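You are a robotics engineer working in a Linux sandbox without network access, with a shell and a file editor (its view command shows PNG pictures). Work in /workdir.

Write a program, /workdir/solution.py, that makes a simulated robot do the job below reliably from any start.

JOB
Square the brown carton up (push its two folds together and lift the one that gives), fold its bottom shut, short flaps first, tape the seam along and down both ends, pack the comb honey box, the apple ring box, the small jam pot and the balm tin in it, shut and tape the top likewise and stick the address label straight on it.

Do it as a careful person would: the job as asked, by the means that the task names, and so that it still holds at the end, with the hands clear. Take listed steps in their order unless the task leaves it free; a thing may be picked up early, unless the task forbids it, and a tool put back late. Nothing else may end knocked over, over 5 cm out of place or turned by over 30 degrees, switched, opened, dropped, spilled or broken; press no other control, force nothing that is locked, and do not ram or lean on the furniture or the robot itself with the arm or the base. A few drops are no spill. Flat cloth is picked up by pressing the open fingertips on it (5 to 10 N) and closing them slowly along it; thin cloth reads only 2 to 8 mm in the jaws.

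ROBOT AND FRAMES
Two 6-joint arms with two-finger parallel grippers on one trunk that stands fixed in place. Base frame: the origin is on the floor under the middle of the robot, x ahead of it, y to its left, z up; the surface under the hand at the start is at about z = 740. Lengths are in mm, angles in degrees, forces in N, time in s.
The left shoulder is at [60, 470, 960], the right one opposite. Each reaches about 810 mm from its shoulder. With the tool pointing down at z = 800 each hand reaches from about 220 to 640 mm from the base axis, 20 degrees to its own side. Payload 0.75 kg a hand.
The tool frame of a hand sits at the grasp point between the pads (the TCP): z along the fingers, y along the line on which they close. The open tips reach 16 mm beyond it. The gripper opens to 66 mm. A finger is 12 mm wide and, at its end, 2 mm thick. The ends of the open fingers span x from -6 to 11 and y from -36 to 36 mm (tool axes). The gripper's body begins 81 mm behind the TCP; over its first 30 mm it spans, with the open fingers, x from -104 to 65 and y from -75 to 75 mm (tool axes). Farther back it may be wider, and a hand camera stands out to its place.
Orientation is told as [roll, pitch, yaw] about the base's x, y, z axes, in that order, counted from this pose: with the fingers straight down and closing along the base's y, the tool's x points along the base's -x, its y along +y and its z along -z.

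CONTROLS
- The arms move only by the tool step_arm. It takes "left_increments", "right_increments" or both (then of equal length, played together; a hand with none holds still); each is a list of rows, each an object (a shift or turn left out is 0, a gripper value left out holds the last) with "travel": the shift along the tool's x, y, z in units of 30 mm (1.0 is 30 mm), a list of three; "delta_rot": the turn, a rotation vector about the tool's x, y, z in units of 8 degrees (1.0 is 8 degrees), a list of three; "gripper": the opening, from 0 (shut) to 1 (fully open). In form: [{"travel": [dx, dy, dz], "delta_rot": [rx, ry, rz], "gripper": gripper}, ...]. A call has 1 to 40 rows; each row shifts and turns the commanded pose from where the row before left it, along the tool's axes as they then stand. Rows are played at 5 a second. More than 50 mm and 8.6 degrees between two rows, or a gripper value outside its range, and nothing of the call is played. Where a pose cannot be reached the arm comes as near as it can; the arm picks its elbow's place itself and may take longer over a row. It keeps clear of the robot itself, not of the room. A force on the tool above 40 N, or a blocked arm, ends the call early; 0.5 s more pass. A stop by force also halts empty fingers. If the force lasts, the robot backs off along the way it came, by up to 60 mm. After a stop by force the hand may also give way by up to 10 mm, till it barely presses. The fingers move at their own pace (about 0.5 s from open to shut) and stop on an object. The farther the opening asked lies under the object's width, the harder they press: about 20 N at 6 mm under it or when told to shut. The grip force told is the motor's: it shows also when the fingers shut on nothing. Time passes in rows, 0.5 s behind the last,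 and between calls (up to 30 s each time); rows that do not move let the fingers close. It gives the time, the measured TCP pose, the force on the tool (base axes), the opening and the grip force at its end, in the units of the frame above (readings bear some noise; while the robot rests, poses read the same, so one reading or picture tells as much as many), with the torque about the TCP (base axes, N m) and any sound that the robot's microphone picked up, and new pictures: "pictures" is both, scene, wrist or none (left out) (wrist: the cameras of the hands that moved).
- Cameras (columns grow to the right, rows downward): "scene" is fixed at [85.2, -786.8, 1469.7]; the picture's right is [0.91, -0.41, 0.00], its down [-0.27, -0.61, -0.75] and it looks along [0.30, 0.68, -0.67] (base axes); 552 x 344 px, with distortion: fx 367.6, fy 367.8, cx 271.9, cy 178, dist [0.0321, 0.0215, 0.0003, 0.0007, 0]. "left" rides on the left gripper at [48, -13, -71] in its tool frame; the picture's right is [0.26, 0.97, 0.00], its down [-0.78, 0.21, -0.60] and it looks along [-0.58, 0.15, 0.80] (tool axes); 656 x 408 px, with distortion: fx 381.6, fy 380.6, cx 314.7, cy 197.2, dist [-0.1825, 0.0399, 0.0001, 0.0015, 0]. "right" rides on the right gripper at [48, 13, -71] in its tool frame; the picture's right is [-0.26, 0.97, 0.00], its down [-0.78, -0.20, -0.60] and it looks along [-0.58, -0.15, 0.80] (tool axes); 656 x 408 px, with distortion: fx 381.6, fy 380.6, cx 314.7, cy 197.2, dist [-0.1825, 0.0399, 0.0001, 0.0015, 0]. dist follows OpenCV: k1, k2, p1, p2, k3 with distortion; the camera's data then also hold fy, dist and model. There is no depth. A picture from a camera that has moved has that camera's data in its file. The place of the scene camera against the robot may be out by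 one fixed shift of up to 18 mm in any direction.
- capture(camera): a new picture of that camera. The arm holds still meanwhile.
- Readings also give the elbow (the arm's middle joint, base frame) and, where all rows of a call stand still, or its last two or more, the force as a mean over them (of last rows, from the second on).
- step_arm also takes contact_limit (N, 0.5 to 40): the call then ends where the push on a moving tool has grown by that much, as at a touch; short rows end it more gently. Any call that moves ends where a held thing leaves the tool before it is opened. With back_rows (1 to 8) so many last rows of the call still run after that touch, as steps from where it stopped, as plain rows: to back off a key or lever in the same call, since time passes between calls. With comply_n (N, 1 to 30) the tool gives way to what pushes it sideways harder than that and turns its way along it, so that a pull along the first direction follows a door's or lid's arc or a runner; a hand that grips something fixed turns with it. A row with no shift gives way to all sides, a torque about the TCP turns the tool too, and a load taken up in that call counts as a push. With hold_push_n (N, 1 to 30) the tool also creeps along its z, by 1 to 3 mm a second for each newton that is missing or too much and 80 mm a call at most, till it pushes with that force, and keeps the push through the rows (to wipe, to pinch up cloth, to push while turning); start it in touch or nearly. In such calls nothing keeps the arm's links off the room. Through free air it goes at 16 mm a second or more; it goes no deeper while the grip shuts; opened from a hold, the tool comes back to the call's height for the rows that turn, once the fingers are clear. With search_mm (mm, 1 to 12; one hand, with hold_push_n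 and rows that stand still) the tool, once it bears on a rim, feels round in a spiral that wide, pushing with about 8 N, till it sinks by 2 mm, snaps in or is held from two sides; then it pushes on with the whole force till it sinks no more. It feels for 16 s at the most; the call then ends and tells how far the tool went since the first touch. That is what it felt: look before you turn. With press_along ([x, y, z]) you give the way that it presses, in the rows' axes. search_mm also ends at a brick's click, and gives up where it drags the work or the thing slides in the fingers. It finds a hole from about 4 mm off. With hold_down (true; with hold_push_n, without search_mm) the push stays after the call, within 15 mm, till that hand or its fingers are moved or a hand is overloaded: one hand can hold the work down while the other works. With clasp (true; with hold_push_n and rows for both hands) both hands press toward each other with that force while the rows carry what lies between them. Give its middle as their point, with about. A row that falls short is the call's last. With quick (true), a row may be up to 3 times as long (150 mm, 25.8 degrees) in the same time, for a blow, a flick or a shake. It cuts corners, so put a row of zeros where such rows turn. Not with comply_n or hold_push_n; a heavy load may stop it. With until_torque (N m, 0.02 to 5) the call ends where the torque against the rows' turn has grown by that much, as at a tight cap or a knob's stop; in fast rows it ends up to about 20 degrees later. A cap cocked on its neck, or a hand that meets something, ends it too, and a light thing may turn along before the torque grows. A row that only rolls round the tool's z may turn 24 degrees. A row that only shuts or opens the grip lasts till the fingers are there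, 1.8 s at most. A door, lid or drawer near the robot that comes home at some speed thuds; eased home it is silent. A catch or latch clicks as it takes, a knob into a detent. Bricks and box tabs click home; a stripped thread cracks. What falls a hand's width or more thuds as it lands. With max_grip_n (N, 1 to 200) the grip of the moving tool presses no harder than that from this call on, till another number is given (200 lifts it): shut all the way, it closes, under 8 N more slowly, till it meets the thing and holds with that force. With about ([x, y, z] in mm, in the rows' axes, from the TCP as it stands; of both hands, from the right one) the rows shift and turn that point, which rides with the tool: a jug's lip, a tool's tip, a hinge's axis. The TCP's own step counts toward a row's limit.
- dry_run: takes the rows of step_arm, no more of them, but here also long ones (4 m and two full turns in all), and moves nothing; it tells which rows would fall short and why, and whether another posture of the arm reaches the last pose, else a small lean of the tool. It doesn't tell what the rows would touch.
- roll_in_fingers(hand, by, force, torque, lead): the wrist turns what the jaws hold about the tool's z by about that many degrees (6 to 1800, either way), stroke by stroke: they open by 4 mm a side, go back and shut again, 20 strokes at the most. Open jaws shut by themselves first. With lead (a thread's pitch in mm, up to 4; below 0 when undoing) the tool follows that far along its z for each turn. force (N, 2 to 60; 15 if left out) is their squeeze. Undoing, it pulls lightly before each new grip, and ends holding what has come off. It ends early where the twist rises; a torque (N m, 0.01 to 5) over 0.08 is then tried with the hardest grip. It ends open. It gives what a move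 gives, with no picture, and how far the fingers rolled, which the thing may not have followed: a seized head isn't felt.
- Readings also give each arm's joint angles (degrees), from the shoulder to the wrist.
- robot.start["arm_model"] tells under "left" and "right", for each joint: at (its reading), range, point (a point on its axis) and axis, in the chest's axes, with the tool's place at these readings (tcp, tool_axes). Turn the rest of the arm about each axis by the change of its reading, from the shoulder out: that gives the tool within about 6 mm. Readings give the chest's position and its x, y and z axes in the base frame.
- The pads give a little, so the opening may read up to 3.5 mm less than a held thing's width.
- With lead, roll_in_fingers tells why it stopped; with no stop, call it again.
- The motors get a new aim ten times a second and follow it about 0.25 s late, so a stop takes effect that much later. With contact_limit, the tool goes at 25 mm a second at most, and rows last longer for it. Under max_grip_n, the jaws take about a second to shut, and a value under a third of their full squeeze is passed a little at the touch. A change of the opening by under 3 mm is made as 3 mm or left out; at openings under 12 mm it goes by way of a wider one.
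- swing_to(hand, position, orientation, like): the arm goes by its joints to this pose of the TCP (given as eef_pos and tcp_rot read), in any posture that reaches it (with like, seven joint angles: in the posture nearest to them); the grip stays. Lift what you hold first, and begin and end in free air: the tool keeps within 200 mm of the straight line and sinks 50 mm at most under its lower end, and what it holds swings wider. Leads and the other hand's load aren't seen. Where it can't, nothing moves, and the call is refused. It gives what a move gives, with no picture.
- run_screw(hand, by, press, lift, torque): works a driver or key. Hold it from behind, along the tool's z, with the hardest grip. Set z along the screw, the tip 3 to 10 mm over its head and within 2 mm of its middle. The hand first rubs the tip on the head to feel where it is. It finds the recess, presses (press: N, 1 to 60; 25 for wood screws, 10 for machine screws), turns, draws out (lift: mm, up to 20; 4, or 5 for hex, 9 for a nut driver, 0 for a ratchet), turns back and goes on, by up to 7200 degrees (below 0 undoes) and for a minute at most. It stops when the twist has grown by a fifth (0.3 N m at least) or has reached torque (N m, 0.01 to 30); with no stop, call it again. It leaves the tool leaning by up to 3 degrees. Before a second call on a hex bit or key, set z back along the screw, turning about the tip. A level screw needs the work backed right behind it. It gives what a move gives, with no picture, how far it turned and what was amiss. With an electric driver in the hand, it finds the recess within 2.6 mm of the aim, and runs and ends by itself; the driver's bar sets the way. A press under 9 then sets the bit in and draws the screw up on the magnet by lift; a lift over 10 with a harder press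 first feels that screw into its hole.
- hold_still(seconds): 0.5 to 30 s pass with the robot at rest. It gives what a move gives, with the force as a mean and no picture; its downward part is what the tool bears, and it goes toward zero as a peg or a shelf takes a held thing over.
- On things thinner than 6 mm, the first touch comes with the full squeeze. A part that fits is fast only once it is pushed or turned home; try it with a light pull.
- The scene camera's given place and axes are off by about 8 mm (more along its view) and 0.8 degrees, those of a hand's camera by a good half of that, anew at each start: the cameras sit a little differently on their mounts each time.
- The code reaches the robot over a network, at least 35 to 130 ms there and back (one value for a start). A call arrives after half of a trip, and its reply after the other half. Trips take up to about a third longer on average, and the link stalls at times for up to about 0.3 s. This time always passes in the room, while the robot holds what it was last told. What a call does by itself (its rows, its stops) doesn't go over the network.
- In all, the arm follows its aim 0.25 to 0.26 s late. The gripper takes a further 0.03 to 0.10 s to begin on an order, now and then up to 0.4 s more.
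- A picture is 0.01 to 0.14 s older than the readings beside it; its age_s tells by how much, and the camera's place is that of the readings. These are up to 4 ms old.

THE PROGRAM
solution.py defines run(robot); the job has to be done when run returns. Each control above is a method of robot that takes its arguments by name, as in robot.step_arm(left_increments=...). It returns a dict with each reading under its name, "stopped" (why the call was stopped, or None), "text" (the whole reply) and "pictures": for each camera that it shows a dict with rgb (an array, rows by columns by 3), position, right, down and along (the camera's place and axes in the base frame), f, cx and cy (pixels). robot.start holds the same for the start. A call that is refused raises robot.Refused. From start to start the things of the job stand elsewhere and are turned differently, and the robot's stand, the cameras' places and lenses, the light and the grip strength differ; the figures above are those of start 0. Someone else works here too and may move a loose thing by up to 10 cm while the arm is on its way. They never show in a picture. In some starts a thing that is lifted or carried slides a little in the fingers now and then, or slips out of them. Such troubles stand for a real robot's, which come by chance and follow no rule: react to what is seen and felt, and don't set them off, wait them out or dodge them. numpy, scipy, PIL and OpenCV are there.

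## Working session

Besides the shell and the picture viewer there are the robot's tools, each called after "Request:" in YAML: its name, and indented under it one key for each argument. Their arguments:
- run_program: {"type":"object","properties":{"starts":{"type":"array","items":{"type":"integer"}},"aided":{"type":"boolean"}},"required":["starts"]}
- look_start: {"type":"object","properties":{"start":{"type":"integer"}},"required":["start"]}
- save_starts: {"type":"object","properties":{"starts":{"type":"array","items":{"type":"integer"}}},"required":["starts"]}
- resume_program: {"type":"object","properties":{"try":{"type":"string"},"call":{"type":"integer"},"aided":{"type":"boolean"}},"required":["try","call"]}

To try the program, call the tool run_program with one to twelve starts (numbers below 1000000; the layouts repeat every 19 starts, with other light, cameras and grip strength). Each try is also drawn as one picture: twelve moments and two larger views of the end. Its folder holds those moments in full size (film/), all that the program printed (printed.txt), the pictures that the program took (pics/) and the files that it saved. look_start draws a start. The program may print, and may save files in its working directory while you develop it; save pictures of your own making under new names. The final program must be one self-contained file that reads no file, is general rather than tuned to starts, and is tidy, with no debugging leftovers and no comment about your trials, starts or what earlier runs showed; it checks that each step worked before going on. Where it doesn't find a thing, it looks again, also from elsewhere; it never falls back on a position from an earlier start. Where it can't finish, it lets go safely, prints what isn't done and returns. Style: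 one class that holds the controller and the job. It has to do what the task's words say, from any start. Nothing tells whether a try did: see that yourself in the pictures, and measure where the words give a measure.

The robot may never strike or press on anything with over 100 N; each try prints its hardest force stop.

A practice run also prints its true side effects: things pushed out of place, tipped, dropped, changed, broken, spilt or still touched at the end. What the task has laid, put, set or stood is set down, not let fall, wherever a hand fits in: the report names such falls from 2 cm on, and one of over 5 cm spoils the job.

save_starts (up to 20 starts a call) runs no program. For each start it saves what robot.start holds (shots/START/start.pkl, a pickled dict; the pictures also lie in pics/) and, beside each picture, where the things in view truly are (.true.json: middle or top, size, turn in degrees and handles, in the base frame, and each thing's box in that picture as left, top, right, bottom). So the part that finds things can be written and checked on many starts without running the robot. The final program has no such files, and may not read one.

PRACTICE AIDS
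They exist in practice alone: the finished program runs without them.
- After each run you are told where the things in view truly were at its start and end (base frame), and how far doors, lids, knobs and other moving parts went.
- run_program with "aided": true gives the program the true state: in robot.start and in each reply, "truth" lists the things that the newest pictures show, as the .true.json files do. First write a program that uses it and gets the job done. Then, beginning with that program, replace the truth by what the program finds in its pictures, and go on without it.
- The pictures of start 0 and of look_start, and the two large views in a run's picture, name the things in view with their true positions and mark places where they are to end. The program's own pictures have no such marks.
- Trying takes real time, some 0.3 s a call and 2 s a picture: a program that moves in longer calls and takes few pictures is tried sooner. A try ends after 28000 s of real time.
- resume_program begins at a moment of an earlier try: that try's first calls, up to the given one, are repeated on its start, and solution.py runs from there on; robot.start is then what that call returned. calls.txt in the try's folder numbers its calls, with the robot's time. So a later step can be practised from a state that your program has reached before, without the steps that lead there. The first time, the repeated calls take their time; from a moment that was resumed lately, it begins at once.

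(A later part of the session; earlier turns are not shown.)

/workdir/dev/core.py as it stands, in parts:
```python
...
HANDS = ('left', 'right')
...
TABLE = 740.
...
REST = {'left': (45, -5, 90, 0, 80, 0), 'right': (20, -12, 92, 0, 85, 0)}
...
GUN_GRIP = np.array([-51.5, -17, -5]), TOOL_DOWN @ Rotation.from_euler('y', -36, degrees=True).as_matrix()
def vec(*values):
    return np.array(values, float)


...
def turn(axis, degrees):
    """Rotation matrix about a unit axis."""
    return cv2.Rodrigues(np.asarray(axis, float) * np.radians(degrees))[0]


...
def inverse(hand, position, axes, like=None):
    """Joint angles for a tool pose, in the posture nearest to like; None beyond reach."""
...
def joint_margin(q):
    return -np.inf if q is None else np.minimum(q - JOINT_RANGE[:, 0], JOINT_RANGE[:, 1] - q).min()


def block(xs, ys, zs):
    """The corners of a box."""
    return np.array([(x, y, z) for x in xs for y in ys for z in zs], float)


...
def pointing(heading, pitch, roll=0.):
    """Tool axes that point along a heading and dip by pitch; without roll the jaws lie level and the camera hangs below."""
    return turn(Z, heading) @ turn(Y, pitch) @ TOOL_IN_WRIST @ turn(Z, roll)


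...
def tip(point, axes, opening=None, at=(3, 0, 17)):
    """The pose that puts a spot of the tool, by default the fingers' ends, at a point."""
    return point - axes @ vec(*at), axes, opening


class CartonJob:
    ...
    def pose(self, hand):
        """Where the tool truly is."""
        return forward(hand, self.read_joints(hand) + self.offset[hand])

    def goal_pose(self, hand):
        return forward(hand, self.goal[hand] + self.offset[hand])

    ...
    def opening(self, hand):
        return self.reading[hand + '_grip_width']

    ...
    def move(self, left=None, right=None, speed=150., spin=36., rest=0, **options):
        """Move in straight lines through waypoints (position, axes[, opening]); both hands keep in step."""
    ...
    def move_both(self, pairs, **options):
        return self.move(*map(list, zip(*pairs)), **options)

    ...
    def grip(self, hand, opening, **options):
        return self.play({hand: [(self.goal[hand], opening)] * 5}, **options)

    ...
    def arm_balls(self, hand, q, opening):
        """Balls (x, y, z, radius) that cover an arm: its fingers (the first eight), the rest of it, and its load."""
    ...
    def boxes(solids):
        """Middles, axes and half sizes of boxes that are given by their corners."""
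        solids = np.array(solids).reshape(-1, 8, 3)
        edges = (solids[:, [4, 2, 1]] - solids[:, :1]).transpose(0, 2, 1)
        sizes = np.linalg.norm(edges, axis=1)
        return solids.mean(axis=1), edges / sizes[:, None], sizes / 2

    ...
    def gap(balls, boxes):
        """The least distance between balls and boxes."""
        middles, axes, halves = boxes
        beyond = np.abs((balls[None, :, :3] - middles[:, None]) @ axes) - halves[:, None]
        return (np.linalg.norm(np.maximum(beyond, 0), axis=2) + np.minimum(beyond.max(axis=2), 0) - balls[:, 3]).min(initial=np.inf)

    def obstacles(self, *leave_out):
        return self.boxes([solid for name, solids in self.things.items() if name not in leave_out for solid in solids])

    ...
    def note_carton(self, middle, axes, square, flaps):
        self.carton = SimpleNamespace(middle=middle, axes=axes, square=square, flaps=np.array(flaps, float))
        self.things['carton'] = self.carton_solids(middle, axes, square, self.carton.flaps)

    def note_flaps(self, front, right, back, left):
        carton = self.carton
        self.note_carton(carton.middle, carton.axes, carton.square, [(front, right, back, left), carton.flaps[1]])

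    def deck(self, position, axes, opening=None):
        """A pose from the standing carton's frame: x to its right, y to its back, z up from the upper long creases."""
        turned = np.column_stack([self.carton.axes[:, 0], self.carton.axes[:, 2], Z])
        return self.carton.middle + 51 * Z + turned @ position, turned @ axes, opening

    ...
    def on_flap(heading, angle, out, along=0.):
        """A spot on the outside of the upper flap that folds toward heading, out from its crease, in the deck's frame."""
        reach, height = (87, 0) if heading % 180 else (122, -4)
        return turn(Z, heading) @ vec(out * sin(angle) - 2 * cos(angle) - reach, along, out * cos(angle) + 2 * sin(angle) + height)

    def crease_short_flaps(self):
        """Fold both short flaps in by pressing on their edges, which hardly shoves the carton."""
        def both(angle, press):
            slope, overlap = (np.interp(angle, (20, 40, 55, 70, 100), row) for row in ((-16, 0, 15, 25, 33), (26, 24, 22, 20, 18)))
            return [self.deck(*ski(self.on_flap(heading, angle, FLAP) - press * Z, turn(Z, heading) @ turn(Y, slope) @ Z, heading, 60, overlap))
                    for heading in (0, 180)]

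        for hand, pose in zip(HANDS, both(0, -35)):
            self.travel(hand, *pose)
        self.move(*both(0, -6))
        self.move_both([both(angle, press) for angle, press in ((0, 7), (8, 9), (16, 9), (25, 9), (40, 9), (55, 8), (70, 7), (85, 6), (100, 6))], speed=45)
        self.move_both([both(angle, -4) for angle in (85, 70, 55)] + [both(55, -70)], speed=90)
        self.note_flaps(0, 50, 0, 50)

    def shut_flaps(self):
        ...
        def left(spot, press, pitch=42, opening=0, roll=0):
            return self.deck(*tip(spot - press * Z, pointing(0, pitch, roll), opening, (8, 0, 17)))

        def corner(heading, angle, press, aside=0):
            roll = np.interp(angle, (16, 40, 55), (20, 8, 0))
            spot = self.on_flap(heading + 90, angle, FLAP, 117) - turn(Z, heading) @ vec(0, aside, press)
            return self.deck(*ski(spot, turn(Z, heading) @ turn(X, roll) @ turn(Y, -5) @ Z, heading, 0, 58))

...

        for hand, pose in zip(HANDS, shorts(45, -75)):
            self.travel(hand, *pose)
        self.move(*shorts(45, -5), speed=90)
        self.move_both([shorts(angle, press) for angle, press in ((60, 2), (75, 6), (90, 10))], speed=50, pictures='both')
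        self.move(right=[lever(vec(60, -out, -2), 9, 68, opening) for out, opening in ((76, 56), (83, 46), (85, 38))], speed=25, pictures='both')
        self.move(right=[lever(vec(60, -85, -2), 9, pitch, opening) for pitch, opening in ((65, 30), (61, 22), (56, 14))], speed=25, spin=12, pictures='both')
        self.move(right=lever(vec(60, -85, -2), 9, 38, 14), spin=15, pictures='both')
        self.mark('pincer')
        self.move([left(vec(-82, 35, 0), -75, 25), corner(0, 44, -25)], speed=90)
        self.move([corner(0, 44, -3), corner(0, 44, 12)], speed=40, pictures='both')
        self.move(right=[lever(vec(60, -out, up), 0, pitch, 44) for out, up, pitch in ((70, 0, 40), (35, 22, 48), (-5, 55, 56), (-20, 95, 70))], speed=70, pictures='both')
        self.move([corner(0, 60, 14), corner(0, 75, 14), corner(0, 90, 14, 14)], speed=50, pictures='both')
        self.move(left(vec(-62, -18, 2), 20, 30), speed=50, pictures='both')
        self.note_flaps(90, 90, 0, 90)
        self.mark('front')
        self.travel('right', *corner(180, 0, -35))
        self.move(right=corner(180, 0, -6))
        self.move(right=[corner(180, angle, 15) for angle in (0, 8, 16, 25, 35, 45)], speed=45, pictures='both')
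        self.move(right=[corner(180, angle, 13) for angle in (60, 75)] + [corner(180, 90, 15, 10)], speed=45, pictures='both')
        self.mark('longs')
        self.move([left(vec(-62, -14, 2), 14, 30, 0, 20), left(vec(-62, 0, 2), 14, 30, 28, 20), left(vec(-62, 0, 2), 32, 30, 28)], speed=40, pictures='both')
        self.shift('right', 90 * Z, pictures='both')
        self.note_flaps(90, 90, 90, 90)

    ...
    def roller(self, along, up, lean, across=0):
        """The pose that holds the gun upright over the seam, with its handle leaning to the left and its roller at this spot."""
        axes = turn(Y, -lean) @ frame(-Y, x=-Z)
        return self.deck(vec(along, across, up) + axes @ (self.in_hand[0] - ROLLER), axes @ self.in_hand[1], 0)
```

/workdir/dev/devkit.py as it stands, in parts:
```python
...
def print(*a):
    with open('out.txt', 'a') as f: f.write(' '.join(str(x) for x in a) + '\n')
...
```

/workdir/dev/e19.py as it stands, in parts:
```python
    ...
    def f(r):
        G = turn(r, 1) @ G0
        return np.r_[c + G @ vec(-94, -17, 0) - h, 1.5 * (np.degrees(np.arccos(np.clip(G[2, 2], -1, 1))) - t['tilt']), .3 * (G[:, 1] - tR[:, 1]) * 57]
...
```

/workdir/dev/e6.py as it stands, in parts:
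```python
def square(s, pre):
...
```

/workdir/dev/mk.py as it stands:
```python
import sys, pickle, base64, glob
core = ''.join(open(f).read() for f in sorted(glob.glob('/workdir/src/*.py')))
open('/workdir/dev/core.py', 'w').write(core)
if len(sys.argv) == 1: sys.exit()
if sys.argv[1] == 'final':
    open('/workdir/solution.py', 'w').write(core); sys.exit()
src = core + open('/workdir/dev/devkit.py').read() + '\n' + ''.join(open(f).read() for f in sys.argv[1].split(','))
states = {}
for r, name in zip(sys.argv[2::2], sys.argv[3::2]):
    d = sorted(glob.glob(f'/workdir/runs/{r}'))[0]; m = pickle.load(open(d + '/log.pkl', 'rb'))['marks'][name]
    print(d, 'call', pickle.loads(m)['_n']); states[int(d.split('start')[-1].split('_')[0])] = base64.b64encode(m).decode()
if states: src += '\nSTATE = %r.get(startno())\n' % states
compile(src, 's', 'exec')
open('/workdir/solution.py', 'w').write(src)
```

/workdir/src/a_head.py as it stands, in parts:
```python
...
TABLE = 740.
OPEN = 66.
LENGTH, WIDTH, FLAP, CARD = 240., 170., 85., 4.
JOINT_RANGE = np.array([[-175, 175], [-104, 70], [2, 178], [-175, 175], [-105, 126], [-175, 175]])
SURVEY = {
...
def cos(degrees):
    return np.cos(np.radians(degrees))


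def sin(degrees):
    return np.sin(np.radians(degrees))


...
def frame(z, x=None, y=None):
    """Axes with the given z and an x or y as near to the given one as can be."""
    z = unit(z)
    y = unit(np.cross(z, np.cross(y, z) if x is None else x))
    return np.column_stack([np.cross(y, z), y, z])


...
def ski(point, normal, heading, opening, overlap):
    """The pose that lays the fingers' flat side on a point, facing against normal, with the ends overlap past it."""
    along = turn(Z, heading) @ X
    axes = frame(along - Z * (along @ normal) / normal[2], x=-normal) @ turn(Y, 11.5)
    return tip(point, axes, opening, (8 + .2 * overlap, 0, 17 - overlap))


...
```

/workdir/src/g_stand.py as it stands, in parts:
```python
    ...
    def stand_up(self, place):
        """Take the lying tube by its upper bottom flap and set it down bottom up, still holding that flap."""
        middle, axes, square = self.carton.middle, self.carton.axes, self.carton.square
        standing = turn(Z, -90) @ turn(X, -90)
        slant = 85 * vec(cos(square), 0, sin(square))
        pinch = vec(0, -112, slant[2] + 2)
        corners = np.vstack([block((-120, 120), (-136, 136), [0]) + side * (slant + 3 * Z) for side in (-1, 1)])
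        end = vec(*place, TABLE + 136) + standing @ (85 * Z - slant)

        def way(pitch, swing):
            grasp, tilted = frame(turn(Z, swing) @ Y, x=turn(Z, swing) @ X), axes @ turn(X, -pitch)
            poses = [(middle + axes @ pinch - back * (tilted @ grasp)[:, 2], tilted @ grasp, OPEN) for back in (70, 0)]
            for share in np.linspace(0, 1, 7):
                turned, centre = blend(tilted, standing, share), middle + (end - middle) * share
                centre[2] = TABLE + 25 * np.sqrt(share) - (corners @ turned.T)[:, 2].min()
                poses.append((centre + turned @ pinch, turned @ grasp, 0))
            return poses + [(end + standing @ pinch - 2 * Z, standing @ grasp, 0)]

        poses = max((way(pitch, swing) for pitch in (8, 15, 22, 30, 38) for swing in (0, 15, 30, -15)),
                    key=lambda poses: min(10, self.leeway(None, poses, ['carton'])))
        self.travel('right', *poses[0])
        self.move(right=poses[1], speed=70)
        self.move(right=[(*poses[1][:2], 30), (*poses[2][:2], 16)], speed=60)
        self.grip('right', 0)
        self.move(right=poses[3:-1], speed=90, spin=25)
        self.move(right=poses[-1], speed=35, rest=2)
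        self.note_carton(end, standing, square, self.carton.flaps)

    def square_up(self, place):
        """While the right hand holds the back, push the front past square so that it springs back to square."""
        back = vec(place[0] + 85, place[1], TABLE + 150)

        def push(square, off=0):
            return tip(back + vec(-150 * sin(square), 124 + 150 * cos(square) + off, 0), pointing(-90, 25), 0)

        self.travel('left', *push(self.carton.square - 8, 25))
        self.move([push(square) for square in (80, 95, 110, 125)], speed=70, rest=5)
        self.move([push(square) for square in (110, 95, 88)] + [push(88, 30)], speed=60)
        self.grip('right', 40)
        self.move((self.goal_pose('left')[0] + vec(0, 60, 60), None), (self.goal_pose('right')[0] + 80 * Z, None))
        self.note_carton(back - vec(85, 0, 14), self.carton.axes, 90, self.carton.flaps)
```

```bash
cd /workdir/dev; cat > mock.py <<'E'
from lib import *
import traceback
class Mock(CartonJob):
    """records joint tracks, no robot"""
    def __init__(s):
        s.load = {h: [] for h in HANDS}; s.stand = s.boxes([block((-300, 150), (-620, 620), (700, 805)), block((-160, -40), (-60, 60), (800, 1800))]); s.in_hand = GUN_GRIP
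        s.offset = {h: np.zeros(6) for h in HANDS}; s.goal = {h: vec(*REST[h]) for h in HANDS}; s.reading = {h + '_grip_width': 66 for h in HANDS}; s.things = {}; s.rec = []; s.tag = ''; s.jump = True
    def read_joints(s, h): return s.goal[h]
    def settle(s, *a, **k): pass
    def mark(s, n): pass
    def travel(s, h, p, R, opening=None, **k):
        if not s.jump: return super().travel(h, p, R, opening, **k)
        q = inverse(h, p, R)
        if joint_margin(q) < 0: raise RuntimeError(f'{h} cannot reach {p.round()}')
        return s.play({h: [(q, opening)]})
    def play(s, tracks, **k):
        line = next((f.lineno for f in traceback.extract_stack()[::-1] if f.name not in ('play', 'move', 'move_both', 'travel', 'shift', 'grip', 'move_joints')), 0)
        for step in zip(*tracks.values()):
            for h, (q, o) in zip(tracks, step):
                s.goal[h] = q
                if o is not None: s.reading[h + '_grip_width'] = o
            s.rec.append((line, dict(s.goal), {h: s.opening(h) for h in HANDS}, list(tracks), {h: list(s.load[h]) for h in HANDS}, dict(s.things)))
        return True
    def worst(s, every=2):
        W = {}; keep = s.load
        for line, Q, O, moved, load, things in s.rec[::every]:
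            s.load = load; B = {h: s.arm_balls(h, Q[h], O[h]) for h in HANDS}; a, b = B.values()
            v = {'apart': (np.linalg.norm(a[:, None, :3] - b[None, :, :3], axis=2) - a[:, 3:] - b[:, 3]).min() - 20}
            for h in moved:
                q = Q[h]; c = h[0]; v.update({c + 'lim': joint_margin(q) - 3, c + 'q3': q[2] - 22, c + 'q5': q[4] - 10, c + 'stand': s.gap(B[h], s.stand) - 38, c + 'table': (B[h][8:21, 2] - B[h][8:21, 3]).min() - TABLE - 5})
                for n, so in things.items():
                    if n != 'carton': v[c + n[:9]] = s.gap(B[h], s.boxes(so))
            for k, x in v.items():
                if k not in W or x < W[k][0]: W[k] = (x, line)
        s.load = keep; s.rec = []
        return ' '.join(f'{k}={x:.0f}@{l}' for k, (x, l) in sorted(W.items(), key=lambda i: i[1][0]) if x < 15)
    def attempt(s, f, *a):
        try: f(*a); return s.worst()
        except RuntimeError as e:
            s.rec = []; return 'FAIL ' + str(e) + ' @' + str([f.lineno for f in traceback.extract_tb(e.__traceback__)][1:3])
def standing(c, yaw, dz, flaps=0):
    s = Mock(); s.note_carton(vec(*c, dz - 51), turn(Z, yaw) @ turn(X, -90), 90, [[flaps] * 4, [0 if dz > 900 else 90] * 4]); return s
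E
cat > t21.py <<'E'
from mock import *
for c, yaw in (((350, -215), -90), ((390, -215), -70), ((390, -180), -70), ((390, -250), -70), ((390, -180), -60), ((430, -215), -70), ((360, -215), -70)):
    for dz in (927, 842):
        s = standing(c, yaw, dz); print(c, yaw, dz, '| crease', s.attempt(s.crease_short_flaps), '| shut', s.attempt(s.shut_flaps))
E
python3 t21.py; grep -n "def crease_short_flaps\|def shut_flaps" core.py
```

```text
(350, -215) -90 927 | crease llim=7@796 lq3=9@796 apart=10@796 | shut apart=-2@825 lq3=9@817 rlim=13@826
(350, -215) -90 842 | crease llim=2@796 apart=10@796 rlim=10@796 | shut apart=-2@825 rlim=5@834 llim=11@827
(390, -215) -70 927 | crease lq5=-1@796 llim=3@796 lq3=9@796 rlim=10@795 apart=10@796 | shut FAIL the left arm cannot reach [ 336. -156. 1029.] @[824, 275]
(390, -215) -70 842 | crease lq5=-3@796 llim=0@796 apart=10@796 rlim=12@795 | shut FAIL the left arm cannot reach [ 336. -156.  944.] @[824, 275]
(390, -180) -70 927 | crease lq5=1@796 llim=4@796 apart=10@796 rlim=13@795 | shut FAIL the left arm cannot reach [ 336. -121. 1007.] @[825, 275]
(390, -180) -70 842 | crease lq5=-1@797 llim=1@796 apart=10@796 | shut FAIL the left arm cannot reach [ 336. -121.  944.] @[824, 275]
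(390, -250) -70 927 | crease FAIL the left arm cannot reach [ 379. -219.  955.] @[796, 280] | shut FAIL the left arm cannot reach [ 336. -191. 1029.] @[824, 275]
(390, -250) -70 842 | crease FAIL the left arm cannot reach [ 379. -220.  863.] @[796, 280] | shut FAIL the left arm cannot reach [ 336. -191.  944.] @[824, 275]
(390, -180) -60 927 | crease FAIL the left arm cannot reach [ 368. -142.  974.] @[796, 280] | shut FAIL the right arm cannot reach [ 399. -241.  993.] @[826, 275]
(390, -180) -60 842 | crease FAIL left cannot reach [332. -79. 972.] @[794, 14] | shut lq5=-55@827 apart=-2@825 rlim=7@833
(430, -215) -70 927 | crease FAIL the left arm cannot reach [ 420. -187.  941.] @[796, 280] | shut FAIL the right arm cannot reach [ 420. -279.  985.] @[826, 275]
(430, -215) -70 842 | crease FAIL the left arm cannot reach [ 420. -188.  842.] @[796, 280] | shut apart=-2@825 llim=-2@825 lq5=-1@828 rlim=8@826
(360, -215) -70 927 | crease lq5=-1@796 llim=-1@796 apart=10@796 rlim=10@795 | shut FAIL the left arm cannot reach [ 306. -156. 1029.] @[824, 275]
(360, -215) -70 842 | crease FAIL the left arm cannot reach [ 320. -106.  936.] @[796, 280] | shut FAIL the left arm cannot reach [ 320. -146.  941.] @[824, 275]
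786:    def crease_short_flaps(self):
800:    def shut_flaps(self):
```

```bash
cd /workdir/dev; cat > t22.py <<'E'
from mock import *
for c, yaw in (((350, -215), -90), ((390, -215), -70)):
    s = standing(c, yaw, 927); print(c, yaw)
    for f in (s.crease_short_flaps, s.shut_flaps):
        try: f()
        except RuntimeError as e: print(e)
        last = {}
        for i, (line, Q, O, moved, *_) in enumerate(s.rec):
            if i + 1 == len(s.rec) or s.rec[i + 1][0] != line or (line in (796, 797) and i % 8 == 0): print('  ', line, *[h[0] + str(Q[h].round().astype(int)) for h in moved])
        s.rec = []
E
python3 t22.py; sed -n 816,839p core.py | cut -c1-150 | cat -n | sed 's/^ *\([0-9]*\)/\1+815/' | head -0
```

```text
(350, -215) -90
   794 r[ -12    5  130   85  101 -135]
   795 l[  52   34   89  129   52 -139] r[ -12   10  132   84  101 -141]
   796 l[  53   37   86  130   52 -140] r[ -10   12  133   85   99 -145]
   796 l[  57   42   68   90   32 -101] r[   2    4  132   79   77 -134]
   796 l[ 60  56  36  31  47 -43] r[  14    2  128   63   56 -116]
   796 l[ 61  60  31  27  51 -40] r[  16    4  128   61   52 -116]
   797 l[ 60  53  39  33  46 -45] r[  13    0  127   63   59 -115]
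   797 l[ 58  42  48  47  40 -55] r[   6   -8  122   68   74 -110]
   797 l[ 58  42  48  47  41 -55] r[   6   -8  122   68   74 -110]
   817 r[ 33  -6  98  12 107 -55]
   818 l[ 54  44  49  35  51 -50] r[ 33  -5 109  12  94 -58]
   819 l[ 54  46  55  39  44 -56] r[ 36   1 114  13  83 -58]
   820 r[ 36   1 116  13  82 -57]
   821 r[ 32  10 108  17  91 -62]
   822 r[ 28  22 100  23 105 -66]
   824 l[  58   33   82  117   35 -132]
   825 l[  58   36   84  124   37 -139]
   826 r[ 29  11  81  10 106 -60]
   827 l[  56   45   82  126   43 -139]
   828 l[ 58  41  73  71  29 -86]
   831 r[  -3   16  105   82   93 -101]
   832 r[  -3   19  107   82   92 -106]
   833 r[  -3   13  126   83   88 -134]
   834 r[  -3   21  131   84   86 -153]
   836 l[ 57  44  70  71  30 -86]
   837 r[  -3    6  129   83   88 -135]
(390, -215) -70
   794 r[  -5   26   96   80  114 -124]
   795 l[  60   31   95  165   41 -168] r[  -5   30   97   78  113 -128]
   796 l[  60   34   92  166   42 -169] r[  -4   31   99   78  111 -131]
   796 l[  62   40   72  121    9 -124] r[   3   22  103   67   94 -128]
   796 l[ 63  56  37   9  38 -12] r[  12   18  105   51   74 -120]
   796 l[ 63  60  31   8  44 -11] r[  14   19  106   49   70 -120]
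   797 l[ 62  53  40  10  36 -13] r[  11   17  104   52   78 -119]
   797 l[ 62  40  52  17  26 -19] r[   6   13   96   61   93 -113]
   797 l[ 62  40  51  17  26 -19] r[   6   13   96   61   93 -113]
the left arm cannot reach [ 336. -156. 1029.]
   817 r[ 28   4  85   3 112 -82]
   818 l[ 58  38  60  15  36 -21] r[ 28   6  97   3  99 -83]
   819 l[ 58  41  65  19  28 -25] r[ 30  10 103   4  89 -80]
   820 r[ 31   9 105   4  88 -80]
   821 r[ 29  20  94   5 100 -81]
   822 r[ 28  32  82   7 117 -82]
```

```bash
cd /workdir/dev; cat > t20.py <<'E'
from mock import *
import itertools
from multiprocessing import Pool
GUN = [block((-17, 93), (-48, 63), (-31, 33)), block((93, 154), (-63, 5), (-31, 31)), block((-154, -17), (-30, -4), (-20, 20))]
def gunsolids(pose):
    G = pose[1] @ GUN_GRIP[1].T; o = pose[0] - G @ GUN_GRIP[0]; return [o + b @ G.T for b in GUN]
path = [(0, 8, 12), (-60, 8, 18), (-112, 10, 30), (-140, 15, 38), (-146, -10, 45), (-130, -50, 47)]
def one(a):
    c, yaw = a; o = f'{c} {yaw}'
    for dz in (927, 842):
        s = standing(c, yaw, dz, 90); P = [s.roller(*p) for p in path]; Q = [inverse('right', *p[:2]) for p in P]
        if any(q is None for q in Q): return o + ' right fails'
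        RB = np.vstack([s.arm_balls('right', q, 22) for q in Q]); GB = s.boxes([b for p in P for b in gunsolids(p)]); CB = s.obstacles(); res = []
        for u, w, hd, pi, ro in itertools.product((-70,), (68,), range(-45, -9, 5), (15, 25, 35), (-120, -60, -30, 0, 30, 60, 120, 150)):
            p = s.deck(*tip(vec(u, w, 2), pointing(hd, pi, ro), 0)); q = inverse('left', *p[:2])
            if joint_margin(q) < 5: continue
            b = s.arm_balls('left', q, 0); ap = (np.linalg.norm(b[:, None, :3] - RB[None, :, :3], axis=2) - b[:, 3:] - RB[:, 3]).min() - 20
            v = (q[2] - 25, s.gap(b, GB), ap, s.gap(b[8:], CB) + 5, (b[8:, 2] - b[8:, 3]).min() - TABLE); res.append((round(min(v)), hd, pi, ro))
        res.sort(key=lambda r: -r[0]); o += f' | rq3 {min(q[2] for q in Q):.0f} {res[:1]}'
    return o
with Pool() as p: print('\n'.join(p.map(one, [((x, y), yaw) for yaw in (-82, -76, -70) for x in (345, 400) for y in (-170, -200, -230, -260)])))
E
nproc; time python3 t20.py
```

```text
2
(345, -170) -82 right fails
(345, -200) -82 right fails
(345, -230) -82 | rq3 30 [(18, -20, 15, -60)] | rq3 48 [(16, -20, 25, -60)]
(345, -260) -82 | rq3 51 [(10, -20, 15, -120)] | rq3 63 [(-3, -10, 15, -60)]
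(400, -170) -82 right fails
(400, -200) -82 right fails
(400, -230) -82 right fails
(400, -260) -82 | rq3 45 [] | rq3 58 []
(345, -170) -76 right fails
(345, -200) -76 | rq3 27 [(33, -30, 15, -120)] | rq3 46 [(33, -30, 15, -120)]
(345, -230) -76 | rq3 49 [(28, -25, 15, -60)] | rq3 62 [(28, -25, 15, -60)]
(345, -260) -76 | rq3 63 [(20, -25, 15, -120)] | rq3 73 [(18, -20, 15, -60)]
(400, -170) -76 right fails
(400, -200) -76 right fails
(400, -230) -76 | rq3 45 [(18, -20, 15, -60)] | rq3 58 [(6, -15, 25, -60)]
(400, -260) -76 | rq3 60 [(7, -15, 15, -60)] | rq3 70 []
(345, -170) -70 | rq3 24 [(34, -45, 15, -120)] | rq3 45 [(34, -45, 15, -120)]
(345, -200) -70 | rq3 48 [(33, -40, 15, -120)] | rq3 61 [(33, -40, 15, 30)]
(345, -230) -70 | rq3 63 [(33, -30, 15, -120)] | rq3 73 [(33, -30, 15, -120)]
(345, -260) -70 | rq3 74 [(28, -25, 15, -60)] | rq3 83 [(28, -25, 15, -60)]
(400, -170) -70 right fails
(400, -200) -70 | rq3 46 [(30, -30, 15, -120)] | rq3 58 [(28, -30, 15, -120)]
(400, -230) -70 | rq3 60 [(26, -25, 15, -60)] | rq3 71 [(22, -25, 25, -60)]
(400, -260) -70 | rq3 72 [(18, -20, 15, -60)] | rq3 81 [(7, -15, 15, -60)]
real	0m0.989s
user	0m1.639s
sys	0m0.061s
```

```bash
cd /workdir; cat > src/f_open.py <<'E'

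    # ---------------------------------------------------------------- opening the flat carton

    def open_carton(self, x, y, yaw):
        """Push the two folds together, the left one held down, and lift the right one over in an arc."""
        along = turn(Z, yaw) @ X

        def at(side, out, up, lean):
            axes = frame(along * side * sin(lean) - Z * cos(lean), x=along * side)
            return tip(vec(x, y, TABLE + up) + out * along, axes, 50, (8, 0, 17))

        def arc(angle):
            early = max(0, 1 - angle / 60)
            return at(1, 8 * early - 118, 1, 19.5), at(-1, 120 + 170 * cos(angle) + 3.6 * sin(angle) - 14 * early, 170 * sin(angle) - 4, 5 - 1.5 * early)

        for hand, pose in zip(HANDS, (at(1, -128, 90, 19.5), at(-1, 300, 90, 3.5))):
            self.travel(hand, *pose)
        self.move(at(1, -128, 25, 19.5), at(-1, 300, 25, 3.5), rest=1)
        self.settle(*HANDS)
        self.move(at(1, -128, 1, 19.5), at(-1, 300, 2, 3.5), speed=40)
        self.settle(*HANDS, tolerance=1)
        self.move(at(1, -110, 1, 19.5), at(-1, 276, 2, 3.5), speed=20, pictures='both')
        self.move_both([arc(angle) for angle in (6, 12, 18, 24)], speed=25, pictures='both')
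        self.move_both([arc(angle) for angle in (32, 45, 60, 75, 90, 100)], speed=40, rest=3, pictures='both')
        self.move((self.goal_pose('left')[0] + 30 * Z - 22 * along, None), (self.goal_pose('right')[0] + 50 * Z + 15 * along, None), speed=40)
        self.move((self.goal_pose('left')[0] + 130 * Z - 60 * along, None), (self.goal_pose('right')[0] + 60 * Z + 60 * along, None))
E
python3 - <<'E'
p='/workdir/src/g_stand.py'; s=open(p).read()
s=s.replace("standing = turn(Z, -90) @ turn(X, -90)","standing = turn(Z, WORK_YAW) @ turn(X, -90)")
a=s.index("    def square_up"); s=s[:a]+'''    def square_up(self, place):
        """While the right hand holds the back, push the front past square so that it springs back to square."""
        middle, turned = vec(*place, TABLE + 136), turn(Z, WORK_YAW)

        def push(square, off=0):
            return tip(middle + turned @ vec(-124 - 150 * cos(square) - off, 85 - 150 * sin(square), 14), pointing(-90, 25), 0)

        self.travel('left', *push(self.carton.square - 8, 25))
        self.move([push(square) for square in (80, 95, 110, 125)], speed=70, rest=5)
        self.move([push(square) for square in (110, 95, 88)] + [push(88, 30)], speed=60)
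        self.grip('right', 40)
        self.move((self.goal_pose('left')[0] + vec(0, 60, 60), None), (self.goal_pose('right')[0] + 80 * Z, None))
        self.note_carton(middle, self.carton.axes, 90, self.carton.flaps)
'''
open(p,'w').write(s)
p='/workdir/src/a_head.py'; s=open(p).read()
s=s.replace("OPEN = 66.\n","OPEN = 66.\nWORK_YAW = -70.\n"); open(p,'w').write(s)
E
cd dev; python3 mk.py; cat > t22.py <<'E'
from mock import *
for dz in (927, 842):
  for c, yaw in (((385, -215), -70), ):
    s = standing(c, yaw, dz)
    for hd in (0, -10, -20):
        o = []
        for angle in (0, 25, 40, 55, 70, 100):
            slope, overlap = (np.interp(angle, (20, 40, 55, 70, 100), row) for row in ((-16, 0, 15, 25, 33), (26, 24, 22, 20, 18)))
            q = inverse('left', *s.deck(*ski(s.on_flap(0, angle, FLAP, 1.2 * hd) - 7 * Z, turn(Y, slope) @ Z, hd, 60, overlap))[:2]); o.append(None if q is None else q[2:].round().astype(int).tolist())
        print(dz, hd, o); o = []
        for angle in (44, 60, 75, 90):
            roll = np.interp(angle, (16, 40, 55), (20, 8, 0)); spot = s.on_flap(90, angle, FLAP, 117)
            q = inverse('left', *s.deck(*ski(spot - 12 * Z, turn(X, roll) @ turn(Y, -5) @ Z, hd, 0, 58))[:2]); o.append(None if q is None else q[2:].round().astype(int).tolist())
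        print('   corner', o)
E
python3 t22.py
```

```text
927 0 [[96, 167, 43, -169], [86, 165, 34, -167], [77, 149, 15, -151], [62, 30, 14, -33], [47, 11, 31, -14], [34, 7, 42, -10]]
   corner [[84, 172, 24, -179], [84, 165, 27, -167], [84, 164, 29, -167], [84, 165, 32, -168]]
927 -10 [[95, 150, 46, -159], [84, 145, 37, -152], [75, 119, 23, -125], [60, 53, 23, -57], [44, 28, 36, -31], [30, 20, 47, -22]]
   corner [[83, 142, 27, -154], [82, 140, 31, -147], [82, 141, 33, -149], [82, 142, 35, -151]]
927 -20 [[91, 135, 49, -150], [80, 128, 42, -141], [70, 103, 32, -113], [55, 61, 34, -66], [38, 39, 44, -41], None]
   corner [[79, 119, 33, -136], [79, 121, 38, -133], [78, 122, 40, -135], [78, 124, 41, -138]]
842 0 [[96, 169, 54, -173], [86, 168, 44, -171], [78, 161, 25, -164], [66, 82, 7, -85], [53, 18, 19, -21], [40, 10, 31, -13]]
   corner [[85, 174, 35, 178], [84, 169, 36, -172], [83, 168, 38, -171], [82, 167, 40, -171]]
842 -10 [[94, 154, 55, -166], [84, 151, 46, -161], [76, 136, 29, -144], [64, 81, 18, -87], [50, 39, 26, -43], [36, 25, 36, -28]]
   corner [[84, 152, 35, -165], [82, 148, 39, -157], [81, 148, 41, -158], [79, 148, 42, -159]]
842 -20 [[91, 140, 57, -159], [80, 135, 49, -151], [72, 117, 36, -130], [59, 77, 30, -85], [45, 49, 36, -54], [28, 35, 45, -37]]
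   corner [[80, 131, 39, -150], [78, 130, 43, -145], [77, 130, 45, -146], [75, 131, 46, -147]]
```

```bash
cd /workdir; python3 - <<'E'
p='/workdir/src/h_flaps.py'; s=open(p).read()
s=s.replace("""            return [self.deck(*ski(self.on_flap(heading, angle, FLAP) - press * Z, turn(Z, heading) @ turn(Y, slope) @ Z, heading, 60, overlap))
                    for heading in (0, 180)]""","""            return [self.deck(*ski(self.on_flap(heading, angle, FLAP, askew) - press * Z, turn(Z, heading) @ turn(Y, slope) @ Z, heading + askew, 40, overlap))
                    for heading, askew in ((0, -12), (180, 0))]""")
s=s.replace("(70, 7), (85, 6), (100, 6))], speed=45)","(70, 7), (82, 6), (94, 6))], speed=45)").replace("for angle in (85, 70, 55)] + [both(55, -70)]","for angle in (80, 65, 50)] + [both(50, -70)]").replace("self.note_flaps(0, 50, 0, 50)","self.note_flaps(0, 47, 0, 47)")
s=s.replace("pointing(0, pitch, roll), opening, (8, 0, 17)))","pointing(-12, pitch, roll), opening, (8, 0, 17)))")
s=s.replace("turn(Y, -5) @ Z, heading, 0, 58))","turn(Y, -5) @ Z, heading or -12, 0, 58))")
s=s.replace(", pictures='both')",")").replace("        self.mark('pincer')\n","").replace("        self.mark('front')\n","").replace("        self.mark('longs')\n","")
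open(p,'w').write(s)
E
cd dev; python3 mk.py; cat > t21.py <<'E'
from mock import *
for c in ((350, -200), (350,-230), (385, -200), (385, -230), (420, -200), (420, -230)):
    for dz in (927, 842):
        s = standing(c, -70, dz); print(c, dz, '| crease', s.attempt(s.crease_short_flaps), '| shut', s.attempt(s.shut_flaps))
E
python3 t21.py; grep -n "" core.py | sed -n '/def shut_flaps/,/note_flaps(90, 90, 90/p' | tail -22 | cut -c1-120
```

```text
(350, -200) 927 | crease lq5=9@824 apart=10@823 llim=10@823 rlim=12@822 | shut apart=0@850 rlim=6@852 lq5=7@860 llim=13@851
(350, -200) 842 | crease llim=3@823 lq5=8@824 apart=10@823 | shut apart=0@850 llim=3@851 lq5=8@860
(350, -230) 927 | crease llim=8@823 lq5=8@823 rlim=9@822 apart=10@823 lq3=11@823 | shut apart=0@850 lq5=6@854 rlim=7@852
(350, -230) 842 | crease llim=3@823 lq5=7@823 apart=10@823 rlim=12@822 | shut apart=0@850 llim=5@851 lq5=6@860
(385, -200) 927 | crease apart=10@823 rlim=11@822 llim=13@823 lq5=13@823 | shut apart=0@850 rlim=1@852 lq5=11@854
(385, -200) 842 | crease llim=7@823 apart=10@823 lq5=11@823 rlim=14@822 | shut apart=0@850 llim=9@851 lq5=10@860
(385, -230) 927 | crease FAIL the left arm cannot reach [ 363. -207.  939.] @[823, 281] | shut apart=0@850 rlim=3@852 lq5=9@854 lq3=11@844
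(385, -230) 842 | crease FAIL the left arm cannot reach [ 363. -208.  836.] @[823, 281] | shut apart=0@850 lq5=8@860 llim=10@853
(420, -200) 927 | crease lq3=1@823 llim=3@823 apart=10@823 rlim=11@822 | shut FAIL the right arm cannot reach [ 418. -261.  993.] @[852, 276]
(420, -200) 842 | crease llim=-0@823 apart=10@823 lq3=11@823 rlim=13@822 lq5=15@823 | shut apart=0@850 rlim=10@852 llim=11@853 lq5=13@860
(420, -230) 927 | crease FAIL the left arm cannot reach [ 396. -203.  955.] @[823, 281] | shut FAIL left cannot reach [ 423. -131. 1056.] @[844, 14]
(420, -230) 842 | crease FAIL the left arm cannot reach [ 396. -203.  870.] @[823, 281] | shut apart=0@850 llim=7@853 rlim=10@858 lq5=12@860
841:            return left(self.on_flap(0, angle, np.interp(angle, (50, 90), (55, 40)), 35), press), lever(self.on_flap
842:
843:        for hand, pose in zip(HANDS, shorts(45, -75)):
844:            self.travel(hand, *pose)
845:        self.move(*shorts(45, -5), speed=90)
846:        self.move_both([shorts(angle, press) for angle, press in ((60, 2), (75, 6), (90, 10))], speed=50)
847:        self.move(right=[lever(vec(60, -out, -2), 9, 68, opening) for out, opening in ((76, 56), (83, 46), (85, 38))
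848:        self.move(right=[lever(vec(60, -85, -2), 9, pitch, opening) for pitch, opening in ((65, 30), (61, 22), (56, 
849:        self.move(right=lever(vec(60, -85, -2), 9, 38, 14), spin=15)
850:        self.move([left(vec(-82, 35, 0), -75, 25), corner(0, 44, -25)], speed=90)
851:        self.move([corner(0, 44, -3), corner(0, 44, 12)], speed=40)
852:        self.move(right=[lever(vec(60, -out, up), 0, pitch, 44) for out, up, pitch in ((70, 0, 40), (35, 22, 48), (-
853:        self.move([corner(0, 60, 14), corner(0, 75, 14), corner(0, 90, 14, 14)], speed=50)
854:        self.move(left(vec(-62, -18, 2), 20, 30), speed=50)
855:        self.note_flaps(90, 90, 0, 90)
856:        self.travel('right', *corner(180, 0, -35))
857:        self.move(right=corner(180, 0, -6))
858:        self.move(right=[corner(180, angle, 15) for angle in (0, 8, 16, 25, 35, 45)], speed=45)
859:        self.move(right=[corner(180, angle, 13) for angle in (60, 75)] + [corner(180, 90, 15, 10)], speed=45)
860:        self.move([left(vec(-62, -14, 2), 14, 30, 0, 20), left(vec(-62, 0, 2), 14, 30, 28, 20), left(vec(-62, 0, 2),
861:        self.shift('right', 90 * Z)
862:        self.note_flaps(90, 90, 90, 90)
```

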